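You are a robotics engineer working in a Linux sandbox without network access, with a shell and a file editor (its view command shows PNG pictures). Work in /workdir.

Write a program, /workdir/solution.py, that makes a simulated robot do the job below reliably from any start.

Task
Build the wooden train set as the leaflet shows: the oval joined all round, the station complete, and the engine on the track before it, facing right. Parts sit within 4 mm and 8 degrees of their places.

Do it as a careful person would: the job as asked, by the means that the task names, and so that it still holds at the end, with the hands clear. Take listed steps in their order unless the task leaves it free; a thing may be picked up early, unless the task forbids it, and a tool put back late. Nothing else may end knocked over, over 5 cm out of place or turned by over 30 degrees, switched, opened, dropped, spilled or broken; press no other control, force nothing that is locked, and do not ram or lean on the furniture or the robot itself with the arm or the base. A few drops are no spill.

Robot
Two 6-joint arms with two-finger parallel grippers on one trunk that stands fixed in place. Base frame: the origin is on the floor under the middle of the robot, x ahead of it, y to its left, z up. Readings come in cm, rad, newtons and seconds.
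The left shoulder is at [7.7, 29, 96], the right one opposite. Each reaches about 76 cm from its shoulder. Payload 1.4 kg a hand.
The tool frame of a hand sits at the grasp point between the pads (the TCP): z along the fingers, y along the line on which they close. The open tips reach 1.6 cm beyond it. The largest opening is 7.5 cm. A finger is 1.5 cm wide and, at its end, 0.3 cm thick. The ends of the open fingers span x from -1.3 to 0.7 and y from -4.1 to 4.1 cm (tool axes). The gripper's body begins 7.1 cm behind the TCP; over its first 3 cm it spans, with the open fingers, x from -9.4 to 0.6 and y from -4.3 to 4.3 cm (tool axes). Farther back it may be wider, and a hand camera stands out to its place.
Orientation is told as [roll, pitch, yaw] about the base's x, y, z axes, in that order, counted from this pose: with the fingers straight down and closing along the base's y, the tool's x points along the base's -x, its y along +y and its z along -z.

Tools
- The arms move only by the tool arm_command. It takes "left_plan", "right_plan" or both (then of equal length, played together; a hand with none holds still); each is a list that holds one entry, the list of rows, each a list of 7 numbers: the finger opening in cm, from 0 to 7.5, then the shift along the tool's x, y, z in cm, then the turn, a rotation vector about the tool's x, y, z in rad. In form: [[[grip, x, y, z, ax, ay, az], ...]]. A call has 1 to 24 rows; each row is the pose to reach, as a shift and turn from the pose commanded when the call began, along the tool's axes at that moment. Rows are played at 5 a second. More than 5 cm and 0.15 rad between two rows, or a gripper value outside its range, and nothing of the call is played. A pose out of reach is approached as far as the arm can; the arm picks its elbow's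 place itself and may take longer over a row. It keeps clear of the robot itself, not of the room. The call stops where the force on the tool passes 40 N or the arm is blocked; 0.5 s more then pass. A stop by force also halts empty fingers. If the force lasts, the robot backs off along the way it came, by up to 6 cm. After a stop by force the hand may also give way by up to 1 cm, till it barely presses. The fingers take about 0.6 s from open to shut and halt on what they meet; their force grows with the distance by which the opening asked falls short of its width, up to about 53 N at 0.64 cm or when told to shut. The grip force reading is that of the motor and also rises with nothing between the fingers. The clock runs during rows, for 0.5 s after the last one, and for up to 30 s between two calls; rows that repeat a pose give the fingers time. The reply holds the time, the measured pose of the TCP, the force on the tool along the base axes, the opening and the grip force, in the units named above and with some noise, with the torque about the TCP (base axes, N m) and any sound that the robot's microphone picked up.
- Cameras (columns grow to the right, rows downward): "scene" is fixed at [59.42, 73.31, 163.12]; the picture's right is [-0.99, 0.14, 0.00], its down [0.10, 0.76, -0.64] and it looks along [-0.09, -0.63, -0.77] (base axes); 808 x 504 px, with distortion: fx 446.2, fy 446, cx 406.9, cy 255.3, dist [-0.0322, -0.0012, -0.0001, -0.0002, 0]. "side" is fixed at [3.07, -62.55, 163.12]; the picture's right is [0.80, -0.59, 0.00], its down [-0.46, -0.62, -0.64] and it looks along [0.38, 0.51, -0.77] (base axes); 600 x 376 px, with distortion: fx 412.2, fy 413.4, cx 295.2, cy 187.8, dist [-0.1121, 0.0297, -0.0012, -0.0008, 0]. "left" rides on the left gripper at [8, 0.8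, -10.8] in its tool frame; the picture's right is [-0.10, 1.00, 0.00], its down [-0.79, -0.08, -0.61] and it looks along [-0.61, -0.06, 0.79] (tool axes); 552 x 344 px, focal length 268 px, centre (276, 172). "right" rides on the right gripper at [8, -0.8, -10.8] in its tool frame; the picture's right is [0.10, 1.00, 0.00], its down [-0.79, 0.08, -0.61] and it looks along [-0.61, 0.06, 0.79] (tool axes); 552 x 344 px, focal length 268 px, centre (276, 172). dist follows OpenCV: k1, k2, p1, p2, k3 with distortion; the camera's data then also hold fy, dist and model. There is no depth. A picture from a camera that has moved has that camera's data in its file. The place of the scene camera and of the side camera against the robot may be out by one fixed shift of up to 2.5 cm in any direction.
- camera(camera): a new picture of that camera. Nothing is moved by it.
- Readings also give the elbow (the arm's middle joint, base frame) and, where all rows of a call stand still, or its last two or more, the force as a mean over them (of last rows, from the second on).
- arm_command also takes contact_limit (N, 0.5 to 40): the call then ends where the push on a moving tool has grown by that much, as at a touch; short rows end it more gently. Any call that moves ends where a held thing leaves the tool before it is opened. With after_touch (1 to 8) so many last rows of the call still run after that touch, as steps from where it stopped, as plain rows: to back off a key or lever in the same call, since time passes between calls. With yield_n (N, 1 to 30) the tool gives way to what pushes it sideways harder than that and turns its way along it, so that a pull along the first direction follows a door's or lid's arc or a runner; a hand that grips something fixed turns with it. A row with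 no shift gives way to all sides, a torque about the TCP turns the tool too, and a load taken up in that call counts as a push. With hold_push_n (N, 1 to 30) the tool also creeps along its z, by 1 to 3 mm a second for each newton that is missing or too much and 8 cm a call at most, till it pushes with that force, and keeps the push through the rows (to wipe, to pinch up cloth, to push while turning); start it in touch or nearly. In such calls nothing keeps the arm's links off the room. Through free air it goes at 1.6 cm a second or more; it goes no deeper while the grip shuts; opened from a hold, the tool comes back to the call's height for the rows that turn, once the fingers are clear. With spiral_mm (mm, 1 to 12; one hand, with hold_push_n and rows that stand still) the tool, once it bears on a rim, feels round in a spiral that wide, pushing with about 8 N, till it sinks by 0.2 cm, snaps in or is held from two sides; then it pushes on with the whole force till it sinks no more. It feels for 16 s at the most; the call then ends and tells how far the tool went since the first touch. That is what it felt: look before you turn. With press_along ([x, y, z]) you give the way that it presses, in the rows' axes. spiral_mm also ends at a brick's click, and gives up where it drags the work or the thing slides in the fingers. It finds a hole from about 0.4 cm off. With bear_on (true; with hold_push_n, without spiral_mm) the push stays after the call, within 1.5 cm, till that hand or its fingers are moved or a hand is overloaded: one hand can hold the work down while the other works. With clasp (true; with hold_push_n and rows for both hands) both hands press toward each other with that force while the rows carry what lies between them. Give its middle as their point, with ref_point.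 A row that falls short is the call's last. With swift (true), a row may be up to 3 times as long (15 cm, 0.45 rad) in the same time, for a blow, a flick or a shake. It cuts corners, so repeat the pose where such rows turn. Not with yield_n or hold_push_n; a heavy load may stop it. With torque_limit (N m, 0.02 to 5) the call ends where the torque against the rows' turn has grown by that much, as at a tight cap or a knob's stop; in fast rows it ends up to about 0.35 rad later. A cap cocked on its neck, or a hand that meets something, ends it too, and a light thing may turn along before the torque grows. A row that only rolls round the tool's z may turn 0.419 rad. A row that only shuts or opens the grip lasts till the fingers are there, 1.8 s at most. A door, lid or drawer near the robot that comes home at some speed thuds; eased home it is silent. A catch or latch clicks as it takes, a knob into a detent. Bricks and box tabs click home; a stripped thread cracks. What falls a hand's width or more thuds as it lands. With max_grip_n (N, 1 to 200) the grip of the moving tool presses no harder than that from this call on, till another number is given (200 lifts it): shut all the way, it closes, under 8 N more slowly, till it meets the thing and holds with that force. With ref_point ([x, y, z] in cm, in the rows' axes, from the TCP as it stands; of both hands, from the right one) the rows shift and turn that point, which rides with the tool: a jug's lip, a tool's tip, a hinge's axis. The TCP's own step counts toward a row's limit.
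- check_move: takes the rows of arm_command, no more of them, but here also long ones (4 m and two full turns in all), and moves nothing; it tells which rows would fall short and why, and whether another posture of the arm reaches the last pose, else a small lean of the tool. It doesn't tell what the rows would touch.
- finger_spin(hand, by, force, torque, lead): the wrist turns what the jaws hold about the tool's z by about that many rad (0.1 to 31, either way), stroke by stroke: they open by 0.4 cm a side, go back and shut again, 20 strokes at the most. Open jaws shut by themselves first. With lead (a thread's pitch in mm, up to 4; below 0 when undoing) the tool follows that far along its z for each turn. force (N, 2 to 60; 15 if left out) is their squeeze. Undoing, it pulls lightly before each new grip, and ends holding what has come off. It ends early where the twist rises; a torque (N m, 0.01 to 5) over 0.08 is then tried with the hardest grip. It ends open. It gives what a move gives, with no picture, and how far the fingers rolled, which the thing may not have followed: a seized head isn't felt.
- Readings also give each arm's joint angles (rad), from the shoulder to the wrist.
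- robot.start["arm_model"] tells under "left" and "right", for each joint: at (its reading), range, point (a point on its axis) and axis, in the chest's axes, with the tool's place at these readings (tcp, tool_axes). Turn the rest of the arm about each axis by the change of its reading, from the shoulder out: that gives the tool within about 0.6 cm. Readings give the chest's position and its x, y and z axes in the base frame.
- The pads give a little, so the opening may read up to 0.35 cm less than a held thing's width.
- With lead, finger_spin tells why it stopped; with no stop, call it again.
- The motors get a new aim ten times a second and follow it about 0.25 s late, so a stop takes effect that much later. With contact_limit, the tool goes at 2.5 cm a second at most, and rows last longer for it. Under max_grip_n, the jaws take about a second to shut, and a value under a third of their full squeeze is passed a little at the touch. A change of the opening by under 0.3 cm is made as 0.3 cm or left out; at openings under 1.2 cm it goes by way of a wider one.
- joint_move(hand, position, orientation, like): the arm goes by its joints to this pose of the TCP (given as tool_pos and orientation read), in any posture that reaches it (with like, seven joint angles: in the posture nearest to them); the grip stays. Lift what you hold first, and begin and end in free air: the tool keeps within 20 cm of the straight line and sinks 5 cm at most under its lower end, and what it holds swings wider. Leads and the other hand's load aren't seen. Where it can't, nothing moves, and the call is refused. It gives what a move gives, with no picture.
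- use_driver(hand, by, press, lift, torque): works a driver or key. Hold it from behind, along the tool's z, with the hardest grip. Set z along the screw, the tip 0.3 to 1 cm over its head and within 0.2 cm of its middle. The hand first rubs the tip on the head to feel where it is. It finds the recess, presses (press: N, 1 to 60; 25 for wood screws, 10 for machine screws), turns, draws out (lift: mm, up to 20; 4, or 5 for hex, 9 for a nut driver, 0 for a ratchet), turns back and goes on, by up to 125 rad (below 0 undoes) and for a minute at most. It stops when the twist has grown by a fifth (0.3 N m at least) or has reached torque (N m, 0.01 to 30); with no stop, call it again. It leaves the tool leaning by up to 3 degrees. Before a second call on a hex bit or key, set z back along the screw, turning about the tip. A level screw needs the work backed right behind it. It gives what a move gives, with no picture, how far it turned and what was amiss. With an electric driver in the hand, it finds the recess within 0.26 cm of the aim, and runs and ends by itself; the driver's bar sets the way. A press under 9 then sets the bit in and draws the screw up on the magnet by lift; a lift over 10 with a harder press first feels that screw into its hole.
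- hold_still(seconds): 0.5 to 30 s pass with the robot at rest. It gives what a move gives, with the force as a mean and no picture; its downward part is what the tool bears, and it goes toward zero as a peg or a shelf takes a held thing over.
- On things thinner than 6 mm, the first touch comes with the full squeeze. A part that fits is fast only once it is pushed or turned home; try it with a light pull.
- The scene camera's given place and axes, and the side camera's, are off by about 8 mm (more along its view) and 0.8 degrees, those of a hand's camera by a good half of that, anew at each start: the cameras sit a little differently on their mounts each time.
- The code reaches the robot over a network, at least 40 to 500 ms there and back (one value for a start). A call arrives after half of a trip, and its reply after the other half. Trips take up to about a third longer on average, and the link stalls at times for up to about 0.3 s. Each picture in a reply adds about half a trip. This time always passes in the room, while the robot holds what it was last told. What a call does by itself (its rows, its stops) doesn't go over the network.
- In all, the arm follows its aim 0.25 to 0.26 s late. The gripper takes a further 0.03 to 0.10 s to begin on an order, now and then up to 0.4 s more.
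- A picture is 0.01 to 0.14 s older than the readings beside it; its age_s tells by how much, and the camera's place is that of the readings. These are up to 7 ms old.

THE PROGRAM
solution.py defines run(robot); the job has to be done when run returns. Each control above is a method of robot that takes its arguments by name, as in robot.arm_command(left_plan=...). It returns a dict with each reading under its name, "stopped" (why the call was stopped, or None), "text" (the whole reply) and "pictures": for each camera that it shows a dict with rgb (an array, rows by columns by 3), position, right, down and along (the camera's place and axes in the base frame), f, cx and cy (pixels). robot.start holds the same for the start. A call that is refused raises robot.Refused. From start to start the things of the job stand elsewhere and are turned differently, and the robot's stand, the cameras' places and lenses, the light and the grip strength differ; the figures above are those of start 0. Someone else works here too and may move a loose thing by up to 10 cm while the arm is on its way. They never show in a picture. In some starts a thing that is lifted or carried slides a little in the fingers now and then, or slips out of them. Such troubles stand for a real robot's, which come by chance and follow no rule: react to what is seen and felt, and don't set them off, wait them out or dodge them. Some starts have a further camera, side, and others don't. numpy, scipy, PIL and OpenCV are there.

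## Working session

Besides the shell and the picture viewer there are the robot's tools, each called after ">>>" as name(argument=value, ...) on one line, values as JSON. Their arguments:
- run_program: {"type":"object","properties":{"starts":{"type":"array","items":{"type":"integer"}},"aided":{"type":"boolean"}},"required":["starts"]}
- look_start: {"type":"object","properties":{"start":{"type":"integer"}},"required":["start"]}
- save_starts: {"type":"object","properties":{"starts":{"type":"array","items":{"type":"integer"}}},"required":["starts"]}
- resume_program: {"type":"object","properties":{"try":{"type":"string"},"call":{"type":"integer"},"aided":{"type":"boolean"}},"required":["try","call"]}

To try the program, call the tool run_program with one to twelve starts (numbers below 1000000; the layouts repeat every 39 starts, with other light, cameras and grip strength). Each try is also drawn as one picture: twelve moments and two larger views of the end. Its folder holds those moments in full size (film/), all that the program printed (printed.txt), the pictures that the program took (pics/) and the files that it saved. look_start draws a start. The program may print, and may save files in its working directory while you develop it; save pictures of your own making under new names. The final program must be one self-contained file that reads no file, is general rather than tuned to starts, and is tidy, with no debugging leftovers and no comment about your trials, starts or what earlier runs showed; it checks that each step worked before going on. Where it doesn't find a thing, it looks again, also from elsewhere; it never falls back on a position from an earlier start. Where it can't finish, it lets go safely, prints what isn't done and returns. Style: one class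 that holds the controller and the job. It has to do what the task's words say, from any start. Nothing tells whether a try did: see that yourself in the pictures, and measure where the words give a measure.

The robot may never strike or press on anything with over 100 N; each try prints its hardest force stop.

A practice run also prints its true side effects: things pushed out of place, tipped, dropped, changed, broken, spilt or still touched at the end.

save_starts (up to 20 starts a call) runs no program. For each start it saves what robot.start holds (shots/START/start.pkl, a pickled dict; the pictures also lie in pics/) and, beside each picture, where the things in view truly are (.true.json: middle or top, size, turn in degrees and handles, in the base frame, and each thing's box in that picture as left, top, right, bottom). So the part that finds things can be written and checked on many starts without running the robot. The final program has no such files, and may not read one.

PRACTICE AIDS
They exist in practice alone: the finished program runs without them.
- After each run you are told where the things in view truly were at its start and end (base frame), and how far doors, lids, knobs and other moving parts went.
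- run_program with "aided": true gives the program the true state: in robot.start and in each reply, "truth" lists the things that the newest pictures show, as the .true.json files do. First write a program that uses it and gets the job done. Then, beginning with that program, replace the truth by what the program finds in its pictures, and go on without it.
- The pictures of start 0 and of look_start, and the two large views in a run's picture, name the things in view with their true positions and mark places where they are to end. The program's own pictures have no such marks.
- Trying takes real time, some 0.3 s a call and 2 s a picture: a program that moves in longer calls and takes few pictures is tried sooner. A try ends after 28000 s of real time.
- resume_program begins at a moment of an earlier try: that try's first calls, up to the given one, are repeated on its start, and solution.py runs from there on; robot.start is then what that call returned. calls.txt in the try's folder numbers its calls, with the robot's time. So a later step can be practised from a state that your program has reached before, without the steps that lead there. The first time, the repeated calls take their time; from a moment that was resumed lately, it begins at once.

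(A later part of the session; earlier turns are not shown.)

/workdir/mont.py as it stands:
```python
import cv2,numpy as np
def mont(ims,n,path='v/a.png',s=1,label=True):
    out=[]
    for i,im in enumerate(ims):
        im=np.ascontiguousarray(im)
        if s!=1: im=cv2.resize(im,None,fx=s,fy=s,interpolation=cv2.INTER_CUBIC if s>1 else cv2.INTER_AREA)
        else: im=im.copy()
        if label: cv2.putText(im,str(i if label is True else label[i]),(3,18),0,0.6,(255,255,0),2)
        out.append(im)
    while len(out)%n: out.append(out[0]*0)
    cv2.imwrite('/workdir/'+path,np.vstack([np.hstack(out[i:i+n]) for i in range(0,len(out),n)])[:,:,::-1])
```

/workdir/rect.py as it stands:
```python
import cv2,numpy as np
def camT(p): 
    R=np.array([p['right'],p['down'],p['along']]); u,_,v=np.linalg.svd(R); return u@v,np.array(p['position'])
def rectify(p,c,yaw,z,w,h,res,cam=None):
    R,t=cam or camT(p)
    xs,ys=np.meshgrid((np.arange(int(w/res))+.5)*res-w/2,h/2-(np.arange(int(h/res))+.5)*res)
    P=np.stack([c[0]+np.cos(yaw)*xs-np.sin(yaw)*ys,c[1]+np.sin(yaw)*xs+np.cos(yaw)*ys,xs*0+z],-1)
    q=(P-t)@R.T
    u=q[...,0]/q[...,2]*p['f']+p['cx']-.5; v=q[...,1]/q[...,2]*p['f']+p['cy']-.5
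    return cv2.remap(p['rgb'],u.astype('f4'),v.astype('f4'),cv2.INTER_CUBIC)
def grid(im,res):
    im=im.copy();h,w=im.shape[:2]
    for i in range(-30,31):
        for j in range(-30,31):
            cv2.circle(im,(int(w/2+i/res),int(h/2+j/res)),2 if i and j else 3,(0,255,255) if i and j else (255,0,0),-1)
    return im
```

View /workdir/v/a.png

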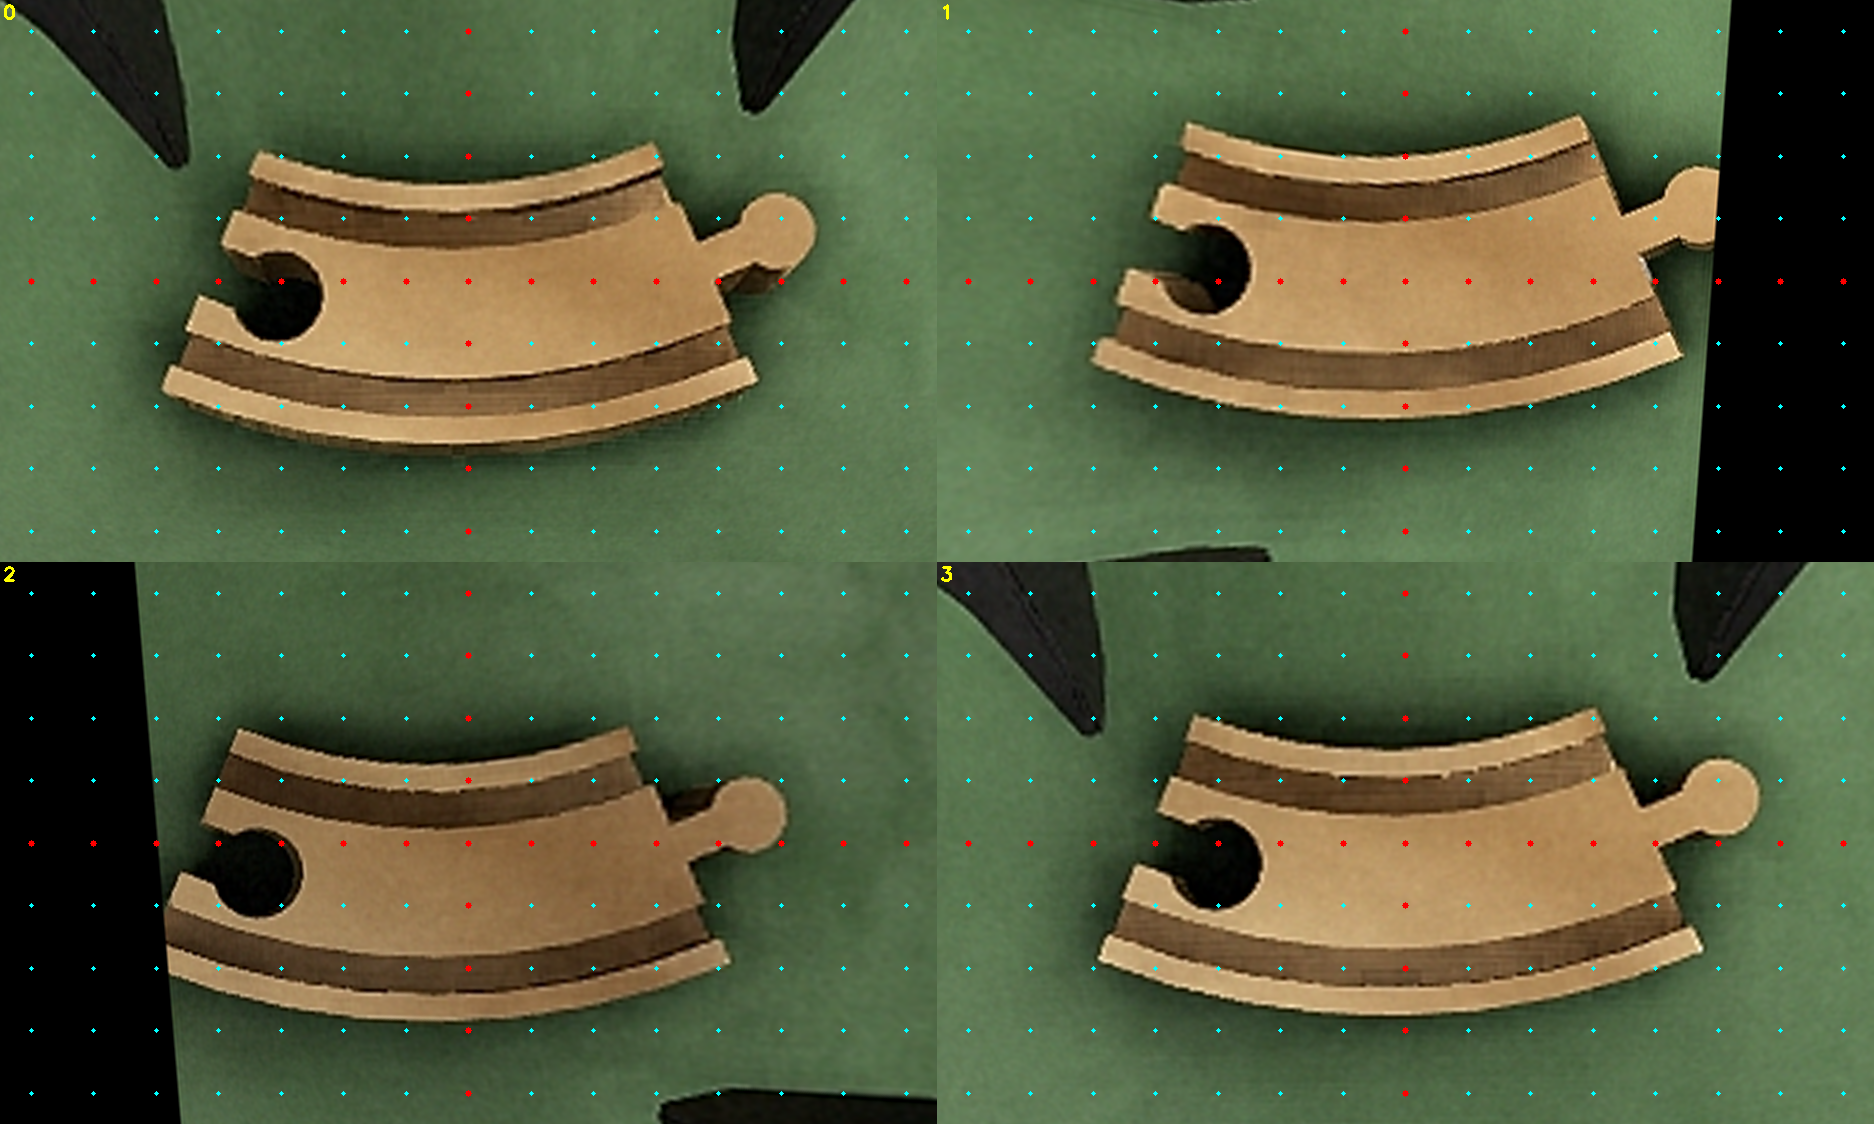

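View /workdir/v/b.png

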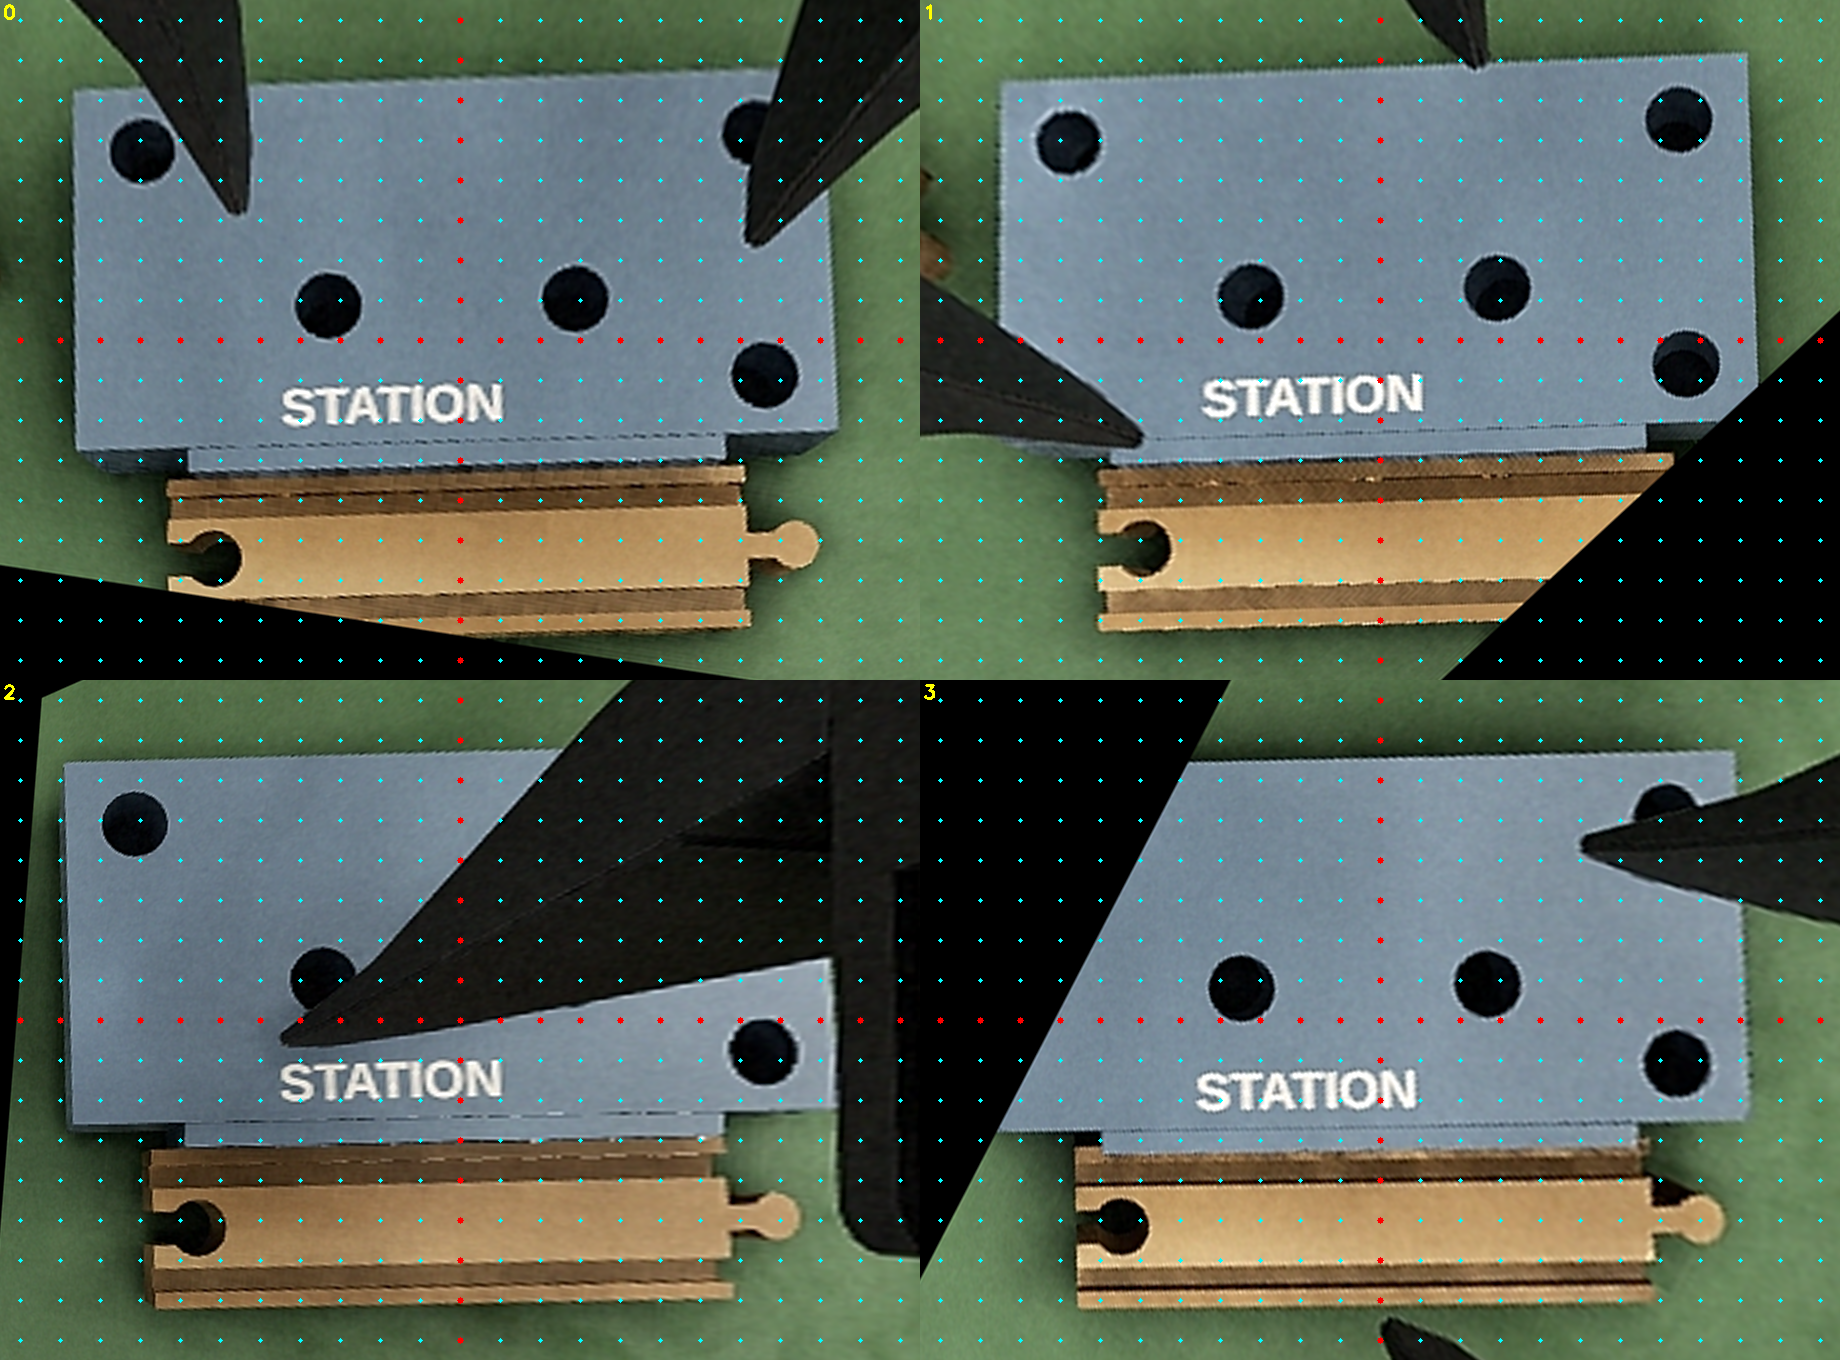

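```bash
cd /workdir; cat > dims.py <<'E'
import numpy as np,cv2,pickle
from scipy.spatial.transform import Rotation as Rot
from scipy.optimize import least_squares
from scipy.ndimage import map_coordinates
from rect import *
from mont import *
np.set_printoptions(precision=3,suppress=True,linewidth=160)
def seg(a,b,n):
    a=np.array(a,float);b=np.array(b,float);s=(np.arange(n)+1)/(n+1);d=(b-a)/np.linalg.norm(b-a)
    return np.c_[a+s[:,None]*(b-a),np.tile([d[1],-d[0]],(n,1))]
def arc(c,r,a0,a1,n):
    a=a0+(a1-a0)*(np.arange(n)+1)/(n+1);u=np.c_[np.cos(a),np.sin(a)]
    return np.c_[c+r*u,u*np.sign(a1-a0)]
def mv(E,x,y,a):
    R=np.array([[np.cos(a),-np.sin(a)],[np.sin(a),np.cos(a)]]);return np.c_[E[:,:2]@R.T+[x,y],E[:,2:]@R.T]
D0=dict(pr=.575,pc=1.15,nw=.3,sr=.68,sc=1.15,sw=.4,g0=1.0,g1=1.6,gap=0.0,gap2=0.0,R=10.,hr=.8,px=3.,py=5.7,tx=7.5,ty=10.,sx=7.5,sy=4.,y0=2.6,y1=11.6,lx=6.6,hx=9.2,L=7.2,hw=2.0)
def peg(d): return mv(np.vstack([arc([d['pc'],0],d['pr'],-2.4,2.4,14),seg([0.1,-d['nw']],[.6,-d['nw']],2),seg([.6,d['nw']],[.1,d['nw']],2),seg([-d['gap'],-1],[-d['gap'],-.35],2),seg([-d['gap'],.35],[-d['gap'],1],2),seg([-d['gap'],-2],[-d['gap'],-1.6],1),seg([-d['gap'],1.6],[-d['gap'],2],1)]),0,0,0)
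def sock(d): return np.vstack([arc([d['sc'],0],d['sr'],2.4,-2.4,16),seg([.6,-d['sw']],[0,-d['sw']],2),seg([0,d['sw']],[.6,d['sw']],2),seg([d['gap2'],-.45],[d['gap2'],-1],2),seg([d['gap2'],1],[d['gap2'],.45],2),seg([d['gap2'],-1.6],[d['gap2'],-2],1),seg([d['gap2'],2],[d['gap2'],1.6],1)])
def lv(d): return [(-d['hw'],1),(-d['g1'],-1),(-d['g0'],1),(d['g0'],-1),(d['g1'],1),(d['hw'],-1)]
def straight(d):
    L=d['L'];return np.vstack([seg([-L*s,y],[L*s,y],24) for y,s in lv(d)]+[mv(peg(d),L,0,0),mv(sock(d),-L,0,0)])
def curve(d):
    R=d['R'];h=np.pi/8
    return np.vstack([arc([0,R],R-y,-np.pi/2-h*s,-np.pi/2+h*s,16) for y,s in lv(d)]+[mv(peg(d),R*np.sin(h),R-R*np.cos(h),h),mv(sock(d),-R*np.sin(h),R-R*np.cos(h),-h)])
def plat(d):
    hx,y0,y1,lx=d['hx'],d['y0'],d['y1'],d['lx']
    return np.vstack([arc(c,d['hr'],2*np.pi,0,16) for c in ([-d['px'],d['py']],[d['px'],d['py']],[-d['tx'],d['ty']],[d['tx'],d['ty']],[d['sx'],d['sy']])]+[seg([hx,y0],[hx,y1],16),seg([hx,y1],[-hx,y1],30),seg([-hx,y1],[-hx,y0],16),seg([-hx,y0],[-lx,y0],4),seg([lx,y0],[hx,y0],4),seg([-lx,y0],[-lx,2],1),seg([lx,2],[lx,y0],1)])
def model(k,d):
    if k=='curve': E=curve(d);return E,np.full(len(E),1.2),np.zeros(len(E),int)
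    if k=='straight': E=straight(d);return E,np.full(len(E),1.2),np.zeros(len(E),int)
    A,B=straight(d),plat(d);return np.vstack([A,B]),np.r_[np.full(len(A),1.2),np.full(len(B),1.8)],np.r_[np.zeros(len(A),int),np.full(len(B),2)]
def proj(p,cam,P,f=None):
    q=(P-cam[1])@cam[0].T;return q[:,:2]/q[:,2:]*(f or p['f'])+[p['cx']-.5,p['cy']-.5]
def upd(cam,x,c): 
    dR=Rot.from_rotvec(x[:3]).as_matrix();return cam[0]@dR.T,c+dR@(cam[1]-c)+x[3:]
def world(k,d,pose):
    E,z,ch=model(k,d);E=mv(E,*pose);return np.c_[E[:,:2],z+74],np.c_[-E[:,3],E[:,2],0*z],ch
def measure(p,cam,P,T,ch,rng):
    u=proj(p,cam,P);t=proj(p,cam,P+.01*T)-u;t/=np.linalg.norm(t,axis=1)[:,None];n=np.c_[-t[:,1],t[:,0]]
    s=np.arange(-rng-1,rng+1.01,.25);im=cv2.GaussianBlur(p['rgb'].astype('f4'),(0,0),.6)
    pr=0
    for o in (-1,0,1):
        X=u[:,None]+s[None,:,None]*n[:,None]+o*t[:,None]
        pr=pr+map_coordinates(im,[X[...,1],X[...,0],ch[:,None]+0*X[...,0]],order=1,cval=np.nan)/3
    g=np.nan_to_num(pr[:,:-4]-pr[:,4:],nan=0);s=s[2:-2]
    i=np.argmax((g*np.exp(-.5*(s/rng/1.2)**2))[:,2:-2],1)+2;a=np.arange(len(u))
    for _ in range(2): i=np.clip(i+(g[a,i+1]>g[a,i])-1*(g[a,i-1]>g[a,i]),2,len(s)-3)
    den=g[a,i-2]-2*g[a,i]+g[a,i+2]
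    off=s[i]+np.clip(.25*(g[a,i-2]-g[a,i+2])/np.where(den<0,den,-1),-.5,.5)
    ok=(g[a,i]>8)&(pr[a,np.maximum(i-3,0)]>90)
    return u+off[:,None]*n,n,ok
def fit(p,k,pose,d,cam=None):
    c=np.r_[pose[:2],75.];P,T,ch=world(k,d,pose);best=None
    cam0=cam or camT(p)
    for dx in ((-.5,0,.5) if cam is None else (0,)):
      for dy in ((-.5,0,.5) if cam is None else (0,)):
        cm=(cam0[0],cam0[1]+[dx,dy,0])
        for rng in (7,5,3,2,2):
            m,n,ok=measure(p,cm,P,T,ch,rng)
            x=least_squares(lambda x:np.r_[((proj(p,upd(cm,x,c),P)-m)*n).sum(1)[ok],x[:3]*5],np.zeros(6),loss='cauchy',f_scale=rng/5,max_nfev=8).x
            cm=upd(cm,x,c)
        r=((proj(p,cm,P)-m)*n).sum(1);sc=(ok&(abs(r)<.7)).sum()
        if best is None or sc>best[0]: best=(sc,cm,m,n,ok&(abs(r)<1.5),r)
    return best
def tpose(t):
    a=np.radians(t['yaw']);o={'curved track':(-.43,-.305),'straight track':(-.86,0),'toy station':(0,-4.8)}[t['name']]
    return np.array([t['centre'][0]+np.cos(a)*o[0]-np.sin(a)*o[1],t['centre'][1]+np.sin(a)*o[0]+np.cos(a)*o[1],a])
if __name__=='__main__':
    L=pickle.load(open('runs/006_start0/log.pkl','rb'))
    T=L[0]['truth']
    jobs=[(i,'curve',9) for i in (1,2,3,4)]+[(i,'station',0) for i in (0,5,6,7,8,9,10,11,12,13)]+[(i,'straight',5) for i in (29,30)]
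    d=dict(D0);F=[]
    for i,k,j in jobs:
        p=L[i]['pictures'][L[i]['hand']];pose=tpose(T[j]);b=fit(p,k,pose,d);F.append([p,k,pose,b])
    keys=[k for k in d if k not in('hx',)]
    for it in range(2):
        def res(x):
            dd=dict(d);dd.update(zip(keys,x));out=[];o=len(keys)
            for p,k,pose,b in F:
                P,_,ch=world(k,dd,pose);cm=upd(b[1],x[o+3:o+9],np.r_[pose[:2],75.]);o+=6
                out.append((((proj(p,cm,P,p['f']+x[len(keys)+2])-b[2])*b[3]).sum(1)+x[len(keys)+ch//2])[b[4]])
            return np.concatenate(out+[[(dd['L']-7.2)*1]])
        s=least_squares(res,np.r_[[d[k] for k in keys],np.zeros(3+6*len(F))],loss='cauchy',f_scale=.3,max_nfev=12)
        d.update(zip(keys,s.x));print({k:round(float(v),3) for k,v in d.items()},s.x[len(keys):len(keys)+3],np.median(abs(s.fun)))
        for f in F: f[3]=fit(f[0],f[1],f[2],d,f[3][1])
    for (i,k,j),(p,_,pose,b) in zip(jobs,F):
        c0=camT(p);dR=b[1][0].T@c0[0];tcp=np.array(L[i][L[i]['hand']+'_tool_pos'])
        print(i,k,b[0],np.degrees(Rot.from_matrix(dR).as_rotvec()),'cam',b[1][1]-c0[1],'tcp',b[1][1]+dR@(tcp-c0[1])-tcp,np.array(L[i][L[i]['hand']+'_joint angles']))
E
time python3 dims.py
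```

```text
{'pr': 0.578, 'pc': 1.136, 'nw': 0.321, 'sr': 0.699, 'sc': 1.157, 'sw': 0.42, 'g0': 1.005, 'g1': 1.595, 'gap': 0.032, 'gap2': 0.028, 'R': 10.021, 'hr': 0.8, 'px': 2.991, 'py': 5.82, 'tx': 7.501, 'ty': 9.998, 'sx': 7.496, 'sy': 3.998, 'y0': 2.595, 'y1': 11.602, 'lx': 6.522, 'hx': 9.2, 'L': 7.212, 'hw': 2.005} [-0.01   0.039  0.005] 0.08373527937559869
{'pr': 0.579, 'pc': 1.111, 'nw': 0.321, 'sr': 0.7, 'sc': 1.189, 'sw': 0.42, 'g0': 1.006, 'g1': 1.596, 'gap': 0.06, 'gap2': 0.06, 'R': 10.098, 'hr': 0.806, 'px': 3.002, 'py': 6.001, 'tx': 7.507, 'ty': 10.007, 'sx': 7.504, 'sy': 4.001, 'y0': 2.605, 'y1': 11.603, 'lx': 6.48, 'hx': 9.2, 'L': 7.245, 'hw': 2.007} [-0.008  0.134 -0.216] 0.07901341575628298
1 curve 146 [ 0.985 -1.869 -0.567] cam [-0.048 -0.003 -0.749] tcp [ 0.32   0.125 -0.529] [0.127 0.557 0.    1.969 0.716 1.562 0.129]
2 curve 137 [ 1.564 -1.383 -0.66 ] cam [-0.554 -0.072 -0.769] tcp [-0.197  0.226 -0.546] [-0.143  0.33   0.     2.346  0.489  1.475  1.349]
3 curve 145 [ 0.755 -1.042 -0.263] cam [ 0.198 -0.445 -0.23 ] tcp [ 0.378 -0.292 -0.323] [ 0.438  0.394  0.     2.232  0.555  1.655 -1.054]
4 curve 146 [ 0.761 -1.902 -0.931] cam [-0.205  0.01  -0.92 ] tcp [ 0.216  0.128 -0.817] [0.106 0.824 0.    1.587 1.127 1.531 0.094]
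0 station 313 [ 0.845 -1.776 -1.101] cam [ 0.164  0.082 -0.734] tcp [ 0.481  0.08  -0.487] [0.281 0.398 0.    1.749 0.995 1.571 0.284]
5 station 324 [ 0.831 -1.883 -1.175] cam [ 0.088  0.02  -0.732] tcp [ 0.415  0.003 -0.473] [0.283 0.384 0.    1.751 0.988 1.564 0.281]
6 station 300 [ 0.776 -2.15  -1.268] cam [ 0.045  0.02  -0.931] tcp [ 0.459  0.02  -0.678] [0.417 0.867 0.    1.382 0.988 1.534 0.414]
7 station 266 [ 0.584 -1.505 -1.183] cam [ 0.153 -0.601 -0.418] tcp [ 0.316 -0.477 -0.495] [ 0.667  0.787  0.     1.545  0.883  1.641 -0.831]
8 station 299 [ 0.587 -2.352 -1.512] cam [-0.233 -0.174 -1.087] tcp [ 0.212 -0.246 -0.802] [0.641 1.147 0.    0.84  1.234 1.515 0.634]
9 station 166 [ 1.18  -2.339 -1.397] cam [-0.666 -0.109 -1.08 ] tcp [-0.079 -0.001 -0.765] [0.567 0.857 0.    1.41  0.888 1.477 1.463]
10 station 304 [ 0.652 -2.022 -1.317] cam [-0.113 -0.189 -0.891] tcp [ 0.247 -0.252 -0.616] [0.532 0.895 0.    1.072 1.176 1.566 0.529]
11 station 280 [ 1.17  -2.132 -1.518] cam [-0.614 -0.126 -1.02 ] tcp [-0.062 -0.062 -0.684] [0.492 0.785 0.    1.279 1.08  1.569 1.388]
12 station 270 [ 0.848 -1.594 -1.104] cam [-0.073 -0.857 -0.214] tcp [ 0.093 -0.635 -0.406] [ 0.639  0.798  0.     1.241  1.1    1.569 -1.251]
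13 station 326 [ 0.715 -2.114 -1.452] cam [-0.155 -0.19  -0.926] tcp [ 0.218 -0.262 -0.637] [0.548 0.805 0.    1.087 1.251 1.567 0.541]
29 straight 193 [ 0.044 -3.581 -1.163] cam [-0.579  0.647 -0.379] tcp [ 0.232  0.585 -0.156] [-0.049  0.468  0.     1.864  0.798  1.567 -1.15 ]
30 straight 141 [ 0.26  -3.67  -1.138] cam [ 0.043 -0.353 -0.851] tcp [ 0.662 -0.467 -0.344] [-0.19   0.557  0.     1.73   0.848  1.571  0.204]
real	0m33.669s
user	0m33.407s
sys	0m1.191s
```

```bash
cd /workdir; cat > solution.py <<'E'
import numpy as np, pickle, time, os, sys
from scipy.spatial.transform import Rotation as Rot
R0=np.diag([-1.,1,-1])
def toR(o): return Rot.from_euler('xyz',o).as_matrix()@R0
def run(robot):
    log=[];cmd={}
    rng=np.random.default_rng(0)
    def snap(h,r,tag,pic=True):
        if pic:
            c=robot.camera(camera=h); r['pictures']=c['pictures']
        r['truth']=robot.start['truth'];r['hand']=h; r['cmd']=cmd[h]; r['tag']=tag; log.append(r)
    def jm(h,p,o,tag='jm'):
        try:
            r=robot.joint_move(hand=h,position=list(map(float,p)),orientation=list(map(float,o)))
        except robot.Refused as e:
            return False
        cmd[h]=(np.array(p,float),toR(o)); 
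        if tag: snap(h,r,tag)
        return True
    def mv(h,dp,dw,tag,pic=True,n=1):
        p,R=cmd[h]
        rows=[[7.5,*map(float,R.T@np.array(dp)*(i+1)/n),*map(float,R.T@np.array(dw)*(i+1)/n)] for i in range(n)]
        r=robot.arm_command(**{h+'_plan':[rows]})
        cmd[h]=(p+dp,Rot.from_rotvec(dw).as_matrix()@R); snap(h,r,tag,pic)
    def look(h,target,dist,yaw,pitch,roll):
        R=toR([roll,pitch,yaw])
        d=np.array([-0.61,0,0.79])+0.2*np.array([0.79,0,0.61]); d/=np.linalg.norm(d)
        p=np.array(target)-R@(np.array([8,0,-10.8])+dist*d)
        if p[2]<82: return False
        return jm(h,np.round(p,2).tolist(),[roll,pitch,yaw])
    st=[t for t in robot.start['truth'] if t['name']=='toy station'][0]['centre']
    for h,sg in (('left',1),('right',-1)):
        jm('left',[28,42,96],[0,0,0],None);jm('right',[28,-42,96],[0,0,0],None)
        n=0
        for k in range(100):
            if look(h,np.array(st)+rng.uniform(-6,6,3)*[1,1,0],rng.uniform(20,34),rng.uniform(-2,2)-sg*.6,rng.uniform(-.4,.2),rng.uniform(-.15,.15)): n+=1
            if n>=25: break
        jm(h,[st[0]-2,st[1],81],[0,0,0])
        if h=='left':
          for ax in range(3):
            for s in [1]*6+[-1]*10+[1]*4:
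                mv(h,np.eye(3)[ax]*.15*s,np.zeros(3),'t%d'%ax)
          for ax in range(3):
            for s in [1]*6+[-1]*10+[1]*4:
                mv(h,np.zeros(3),np.eye(3)[ax]*.008*s,'r%d'%ax,pic=ax==2)
          for k in range(4):
            snap(h,robot.hold_still(seconds=1),'hold',False)
    pickle.dump(log,open('log.pkl','wb'))
E
```

```text
(no output)
```

>>> run_program(starts=[0,33], aided=true)

```text
start 0: the program ran to its end; ended at 200 s after 353 calls; force stops 0; side effects: none; picture: runs/007_start0/film.png
truly, at the start (base frame, cm): toy station middle [43.5, 6.0, 74.9], turned -87.0 degrees; curved track middle [66.3, -25.6, 74.6], turned -13.0 degrees; curved track middle [52.5, -20.3, 74.6], turned 123.0 degrees; curved track middle [42.2, -23.0, 74.6], turned -105.0 degrees; curved track middle [32.0, -18.5, 74.6], turned -75.0 degrees; straight track middle [39.8, -35.7, 74.6], turned -25.0 degrees; curved track middle [61.3, 23.5, 74.6], turned 136.0 degrees; curved track middle [48.9, 22.3, 74.6], turned -140.0 degrees; curved track middle [51.6, 35.6, 74.6], turned 107.0 degrees; curved track middle [31.8, 25.7, 74.6], turned -96.0 degrees; toy engine middle [39.5, 43.1, 76.6], turned 15.0 degrees; roof post middle [61.4, -6.8, 77.0], turned -131.0 degrees; roof post middle [62.7, -47.3, 77.0], turned 2.0 degrees; toy signal middle [50.8, -31.1, 77.5], turned -53.0 degrees; toy tree middle [80.4, 44.9, 77.3], turned -61.0 degrees; toy tree middle [64.5, -0.6, 77.3], turned -82.0 degrees
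truly, at the end (base frame, cm): toy station middle [43.5, 6.0, 74.9], turned -87.0 degrees; curved track middle [66.3, -25.6, 74.6], turned -13.0 degrees; curved track middle [52.5, -20.3, 74.6], turned 123.0 degrees; curved track middle [42.2, -23.0, 74.6], turned -105.0 degrees; curved track middle [32.0, -18.5, 74.6], turned -75.0 degrees; straight track middle [39.8, -35.7, 74.6], turned -25.0 degrees; curved track middle [61.3, 23.5, 74.6], turned 136.0 degrees; curved track middle [48.9, 22.3, 74.6], turned -140.0 degrees; curved track middle [51.6, 35.6, 74.6], turned 107.0 degrees; curved track middle [31.8, 25.7, 74.6], turned -96.0 degrees; toy engine middle [39.5, 43.1, 76.6], turned 15.0 degrees; roof post middle [61.4, -6.8, 77.0], turned -131.0 degrees; roof post middle [62.7, -47.3, 77.0], turned 2.0 degrees; toy signal middle [50.8, -31.1, 77.5], turned -53.0 degrees; toy tree middle [80.4, 44.9, 77.3], turned -61.0 degrees; toy tree middle [64.5, -0.6, 77.3], turned -82.0 degrees

start 33: the program ran to its end; ended at 236 s after 344 calls; force stops 0; side effects: none; picture: runs/007_start33/film.png
truly, at the start (base frame, cm): toy station middle [42.0, 5.7, 74.9], turned -88.0 degrees; curved track middle [60.2, -25.4, 74.6], turned 15.0 degrees; curved track middle [49.7, -19.1, 74.6], turned 89.0 degrees; curved track middle [40.6, -17.7, 74.6], turned -76.0 degrees; curved track middle [30.9, -10.9, 74.6], turned -82.0 degrees; straight track middle [31.6, -35.3, 74.6], turned -2.0 degrees; curved track middle [64.3, 37.6, 74.6], turned -81.0 degrees; curved track middle [48.1, 24.7, 74.6], turned 91.0 degrees; curved track middle [36.0, 28.6, 74.6], turned 99.0 degrees; curved track middle [28.0, 27.7, 74.6], turned -83.0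 degrees; toy engine middle [36.1, 45.2, 76.6], turned -83.0 degrees; roof post middle [51.7, -47.7, 77.0], turned 105.0 degrees; roof post middle [55.9, -1.5, 77.0], turned -126.0 degrees; toy signal middle [47.5, -30.4, 77.5], turned -70.0 degrees; toy tree middle [55.3, 24.2, 77.3], turned -73.0 degrees; toy tree middle [48.1, -39.2, 77.3], turned -130.0 degrees
truly, at the end (base frame, cm): toy station middle [42.0, 5.7, 74.9], turned -88.0 degrees; curved track middle [60.2, -25.4, 74.6], turned 15.0 degrees; curved track middle [49.7, -19.1, 74.6], turned 89.0 degrees; curved track middle [40.6, -17.7, 74.6], turned -76.0 degrees; curved track middle [30.9, -10.9, 74.6], turned -82.0 degrees; straight track middle [31.6, -35.3, 74.6], turned -2.0 degrees; curved track middle [64.3, 37.6, 74.6], turned -81.0 degrees; curved track middle [48.1, 24.7, 74.6], turned 91.0 degrees; curved track middle [36.0, 28.6, 74.6], turned 99.0 degrees; curved track middle [28.0, 27.7, 74.6], turned -83.0 degrees; toy engine middle [36.1, 45.2, 76.6], turned -83.0 degrees; roof post middle [51.7, -47.7, 77.0], turned 105.0 degrees; roof post middle [55.9, -1.5, 77.0], turned -126.0 degrees; toy signal middle [47.5, -30.4, 77.5], turned -70.0 degrees; toy tree middle [55.3, 24.2, 77.3], turned -73.0 degrees; toy tree middle [48.1, -39.2, 77.3], turned -130.0 degrees
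```

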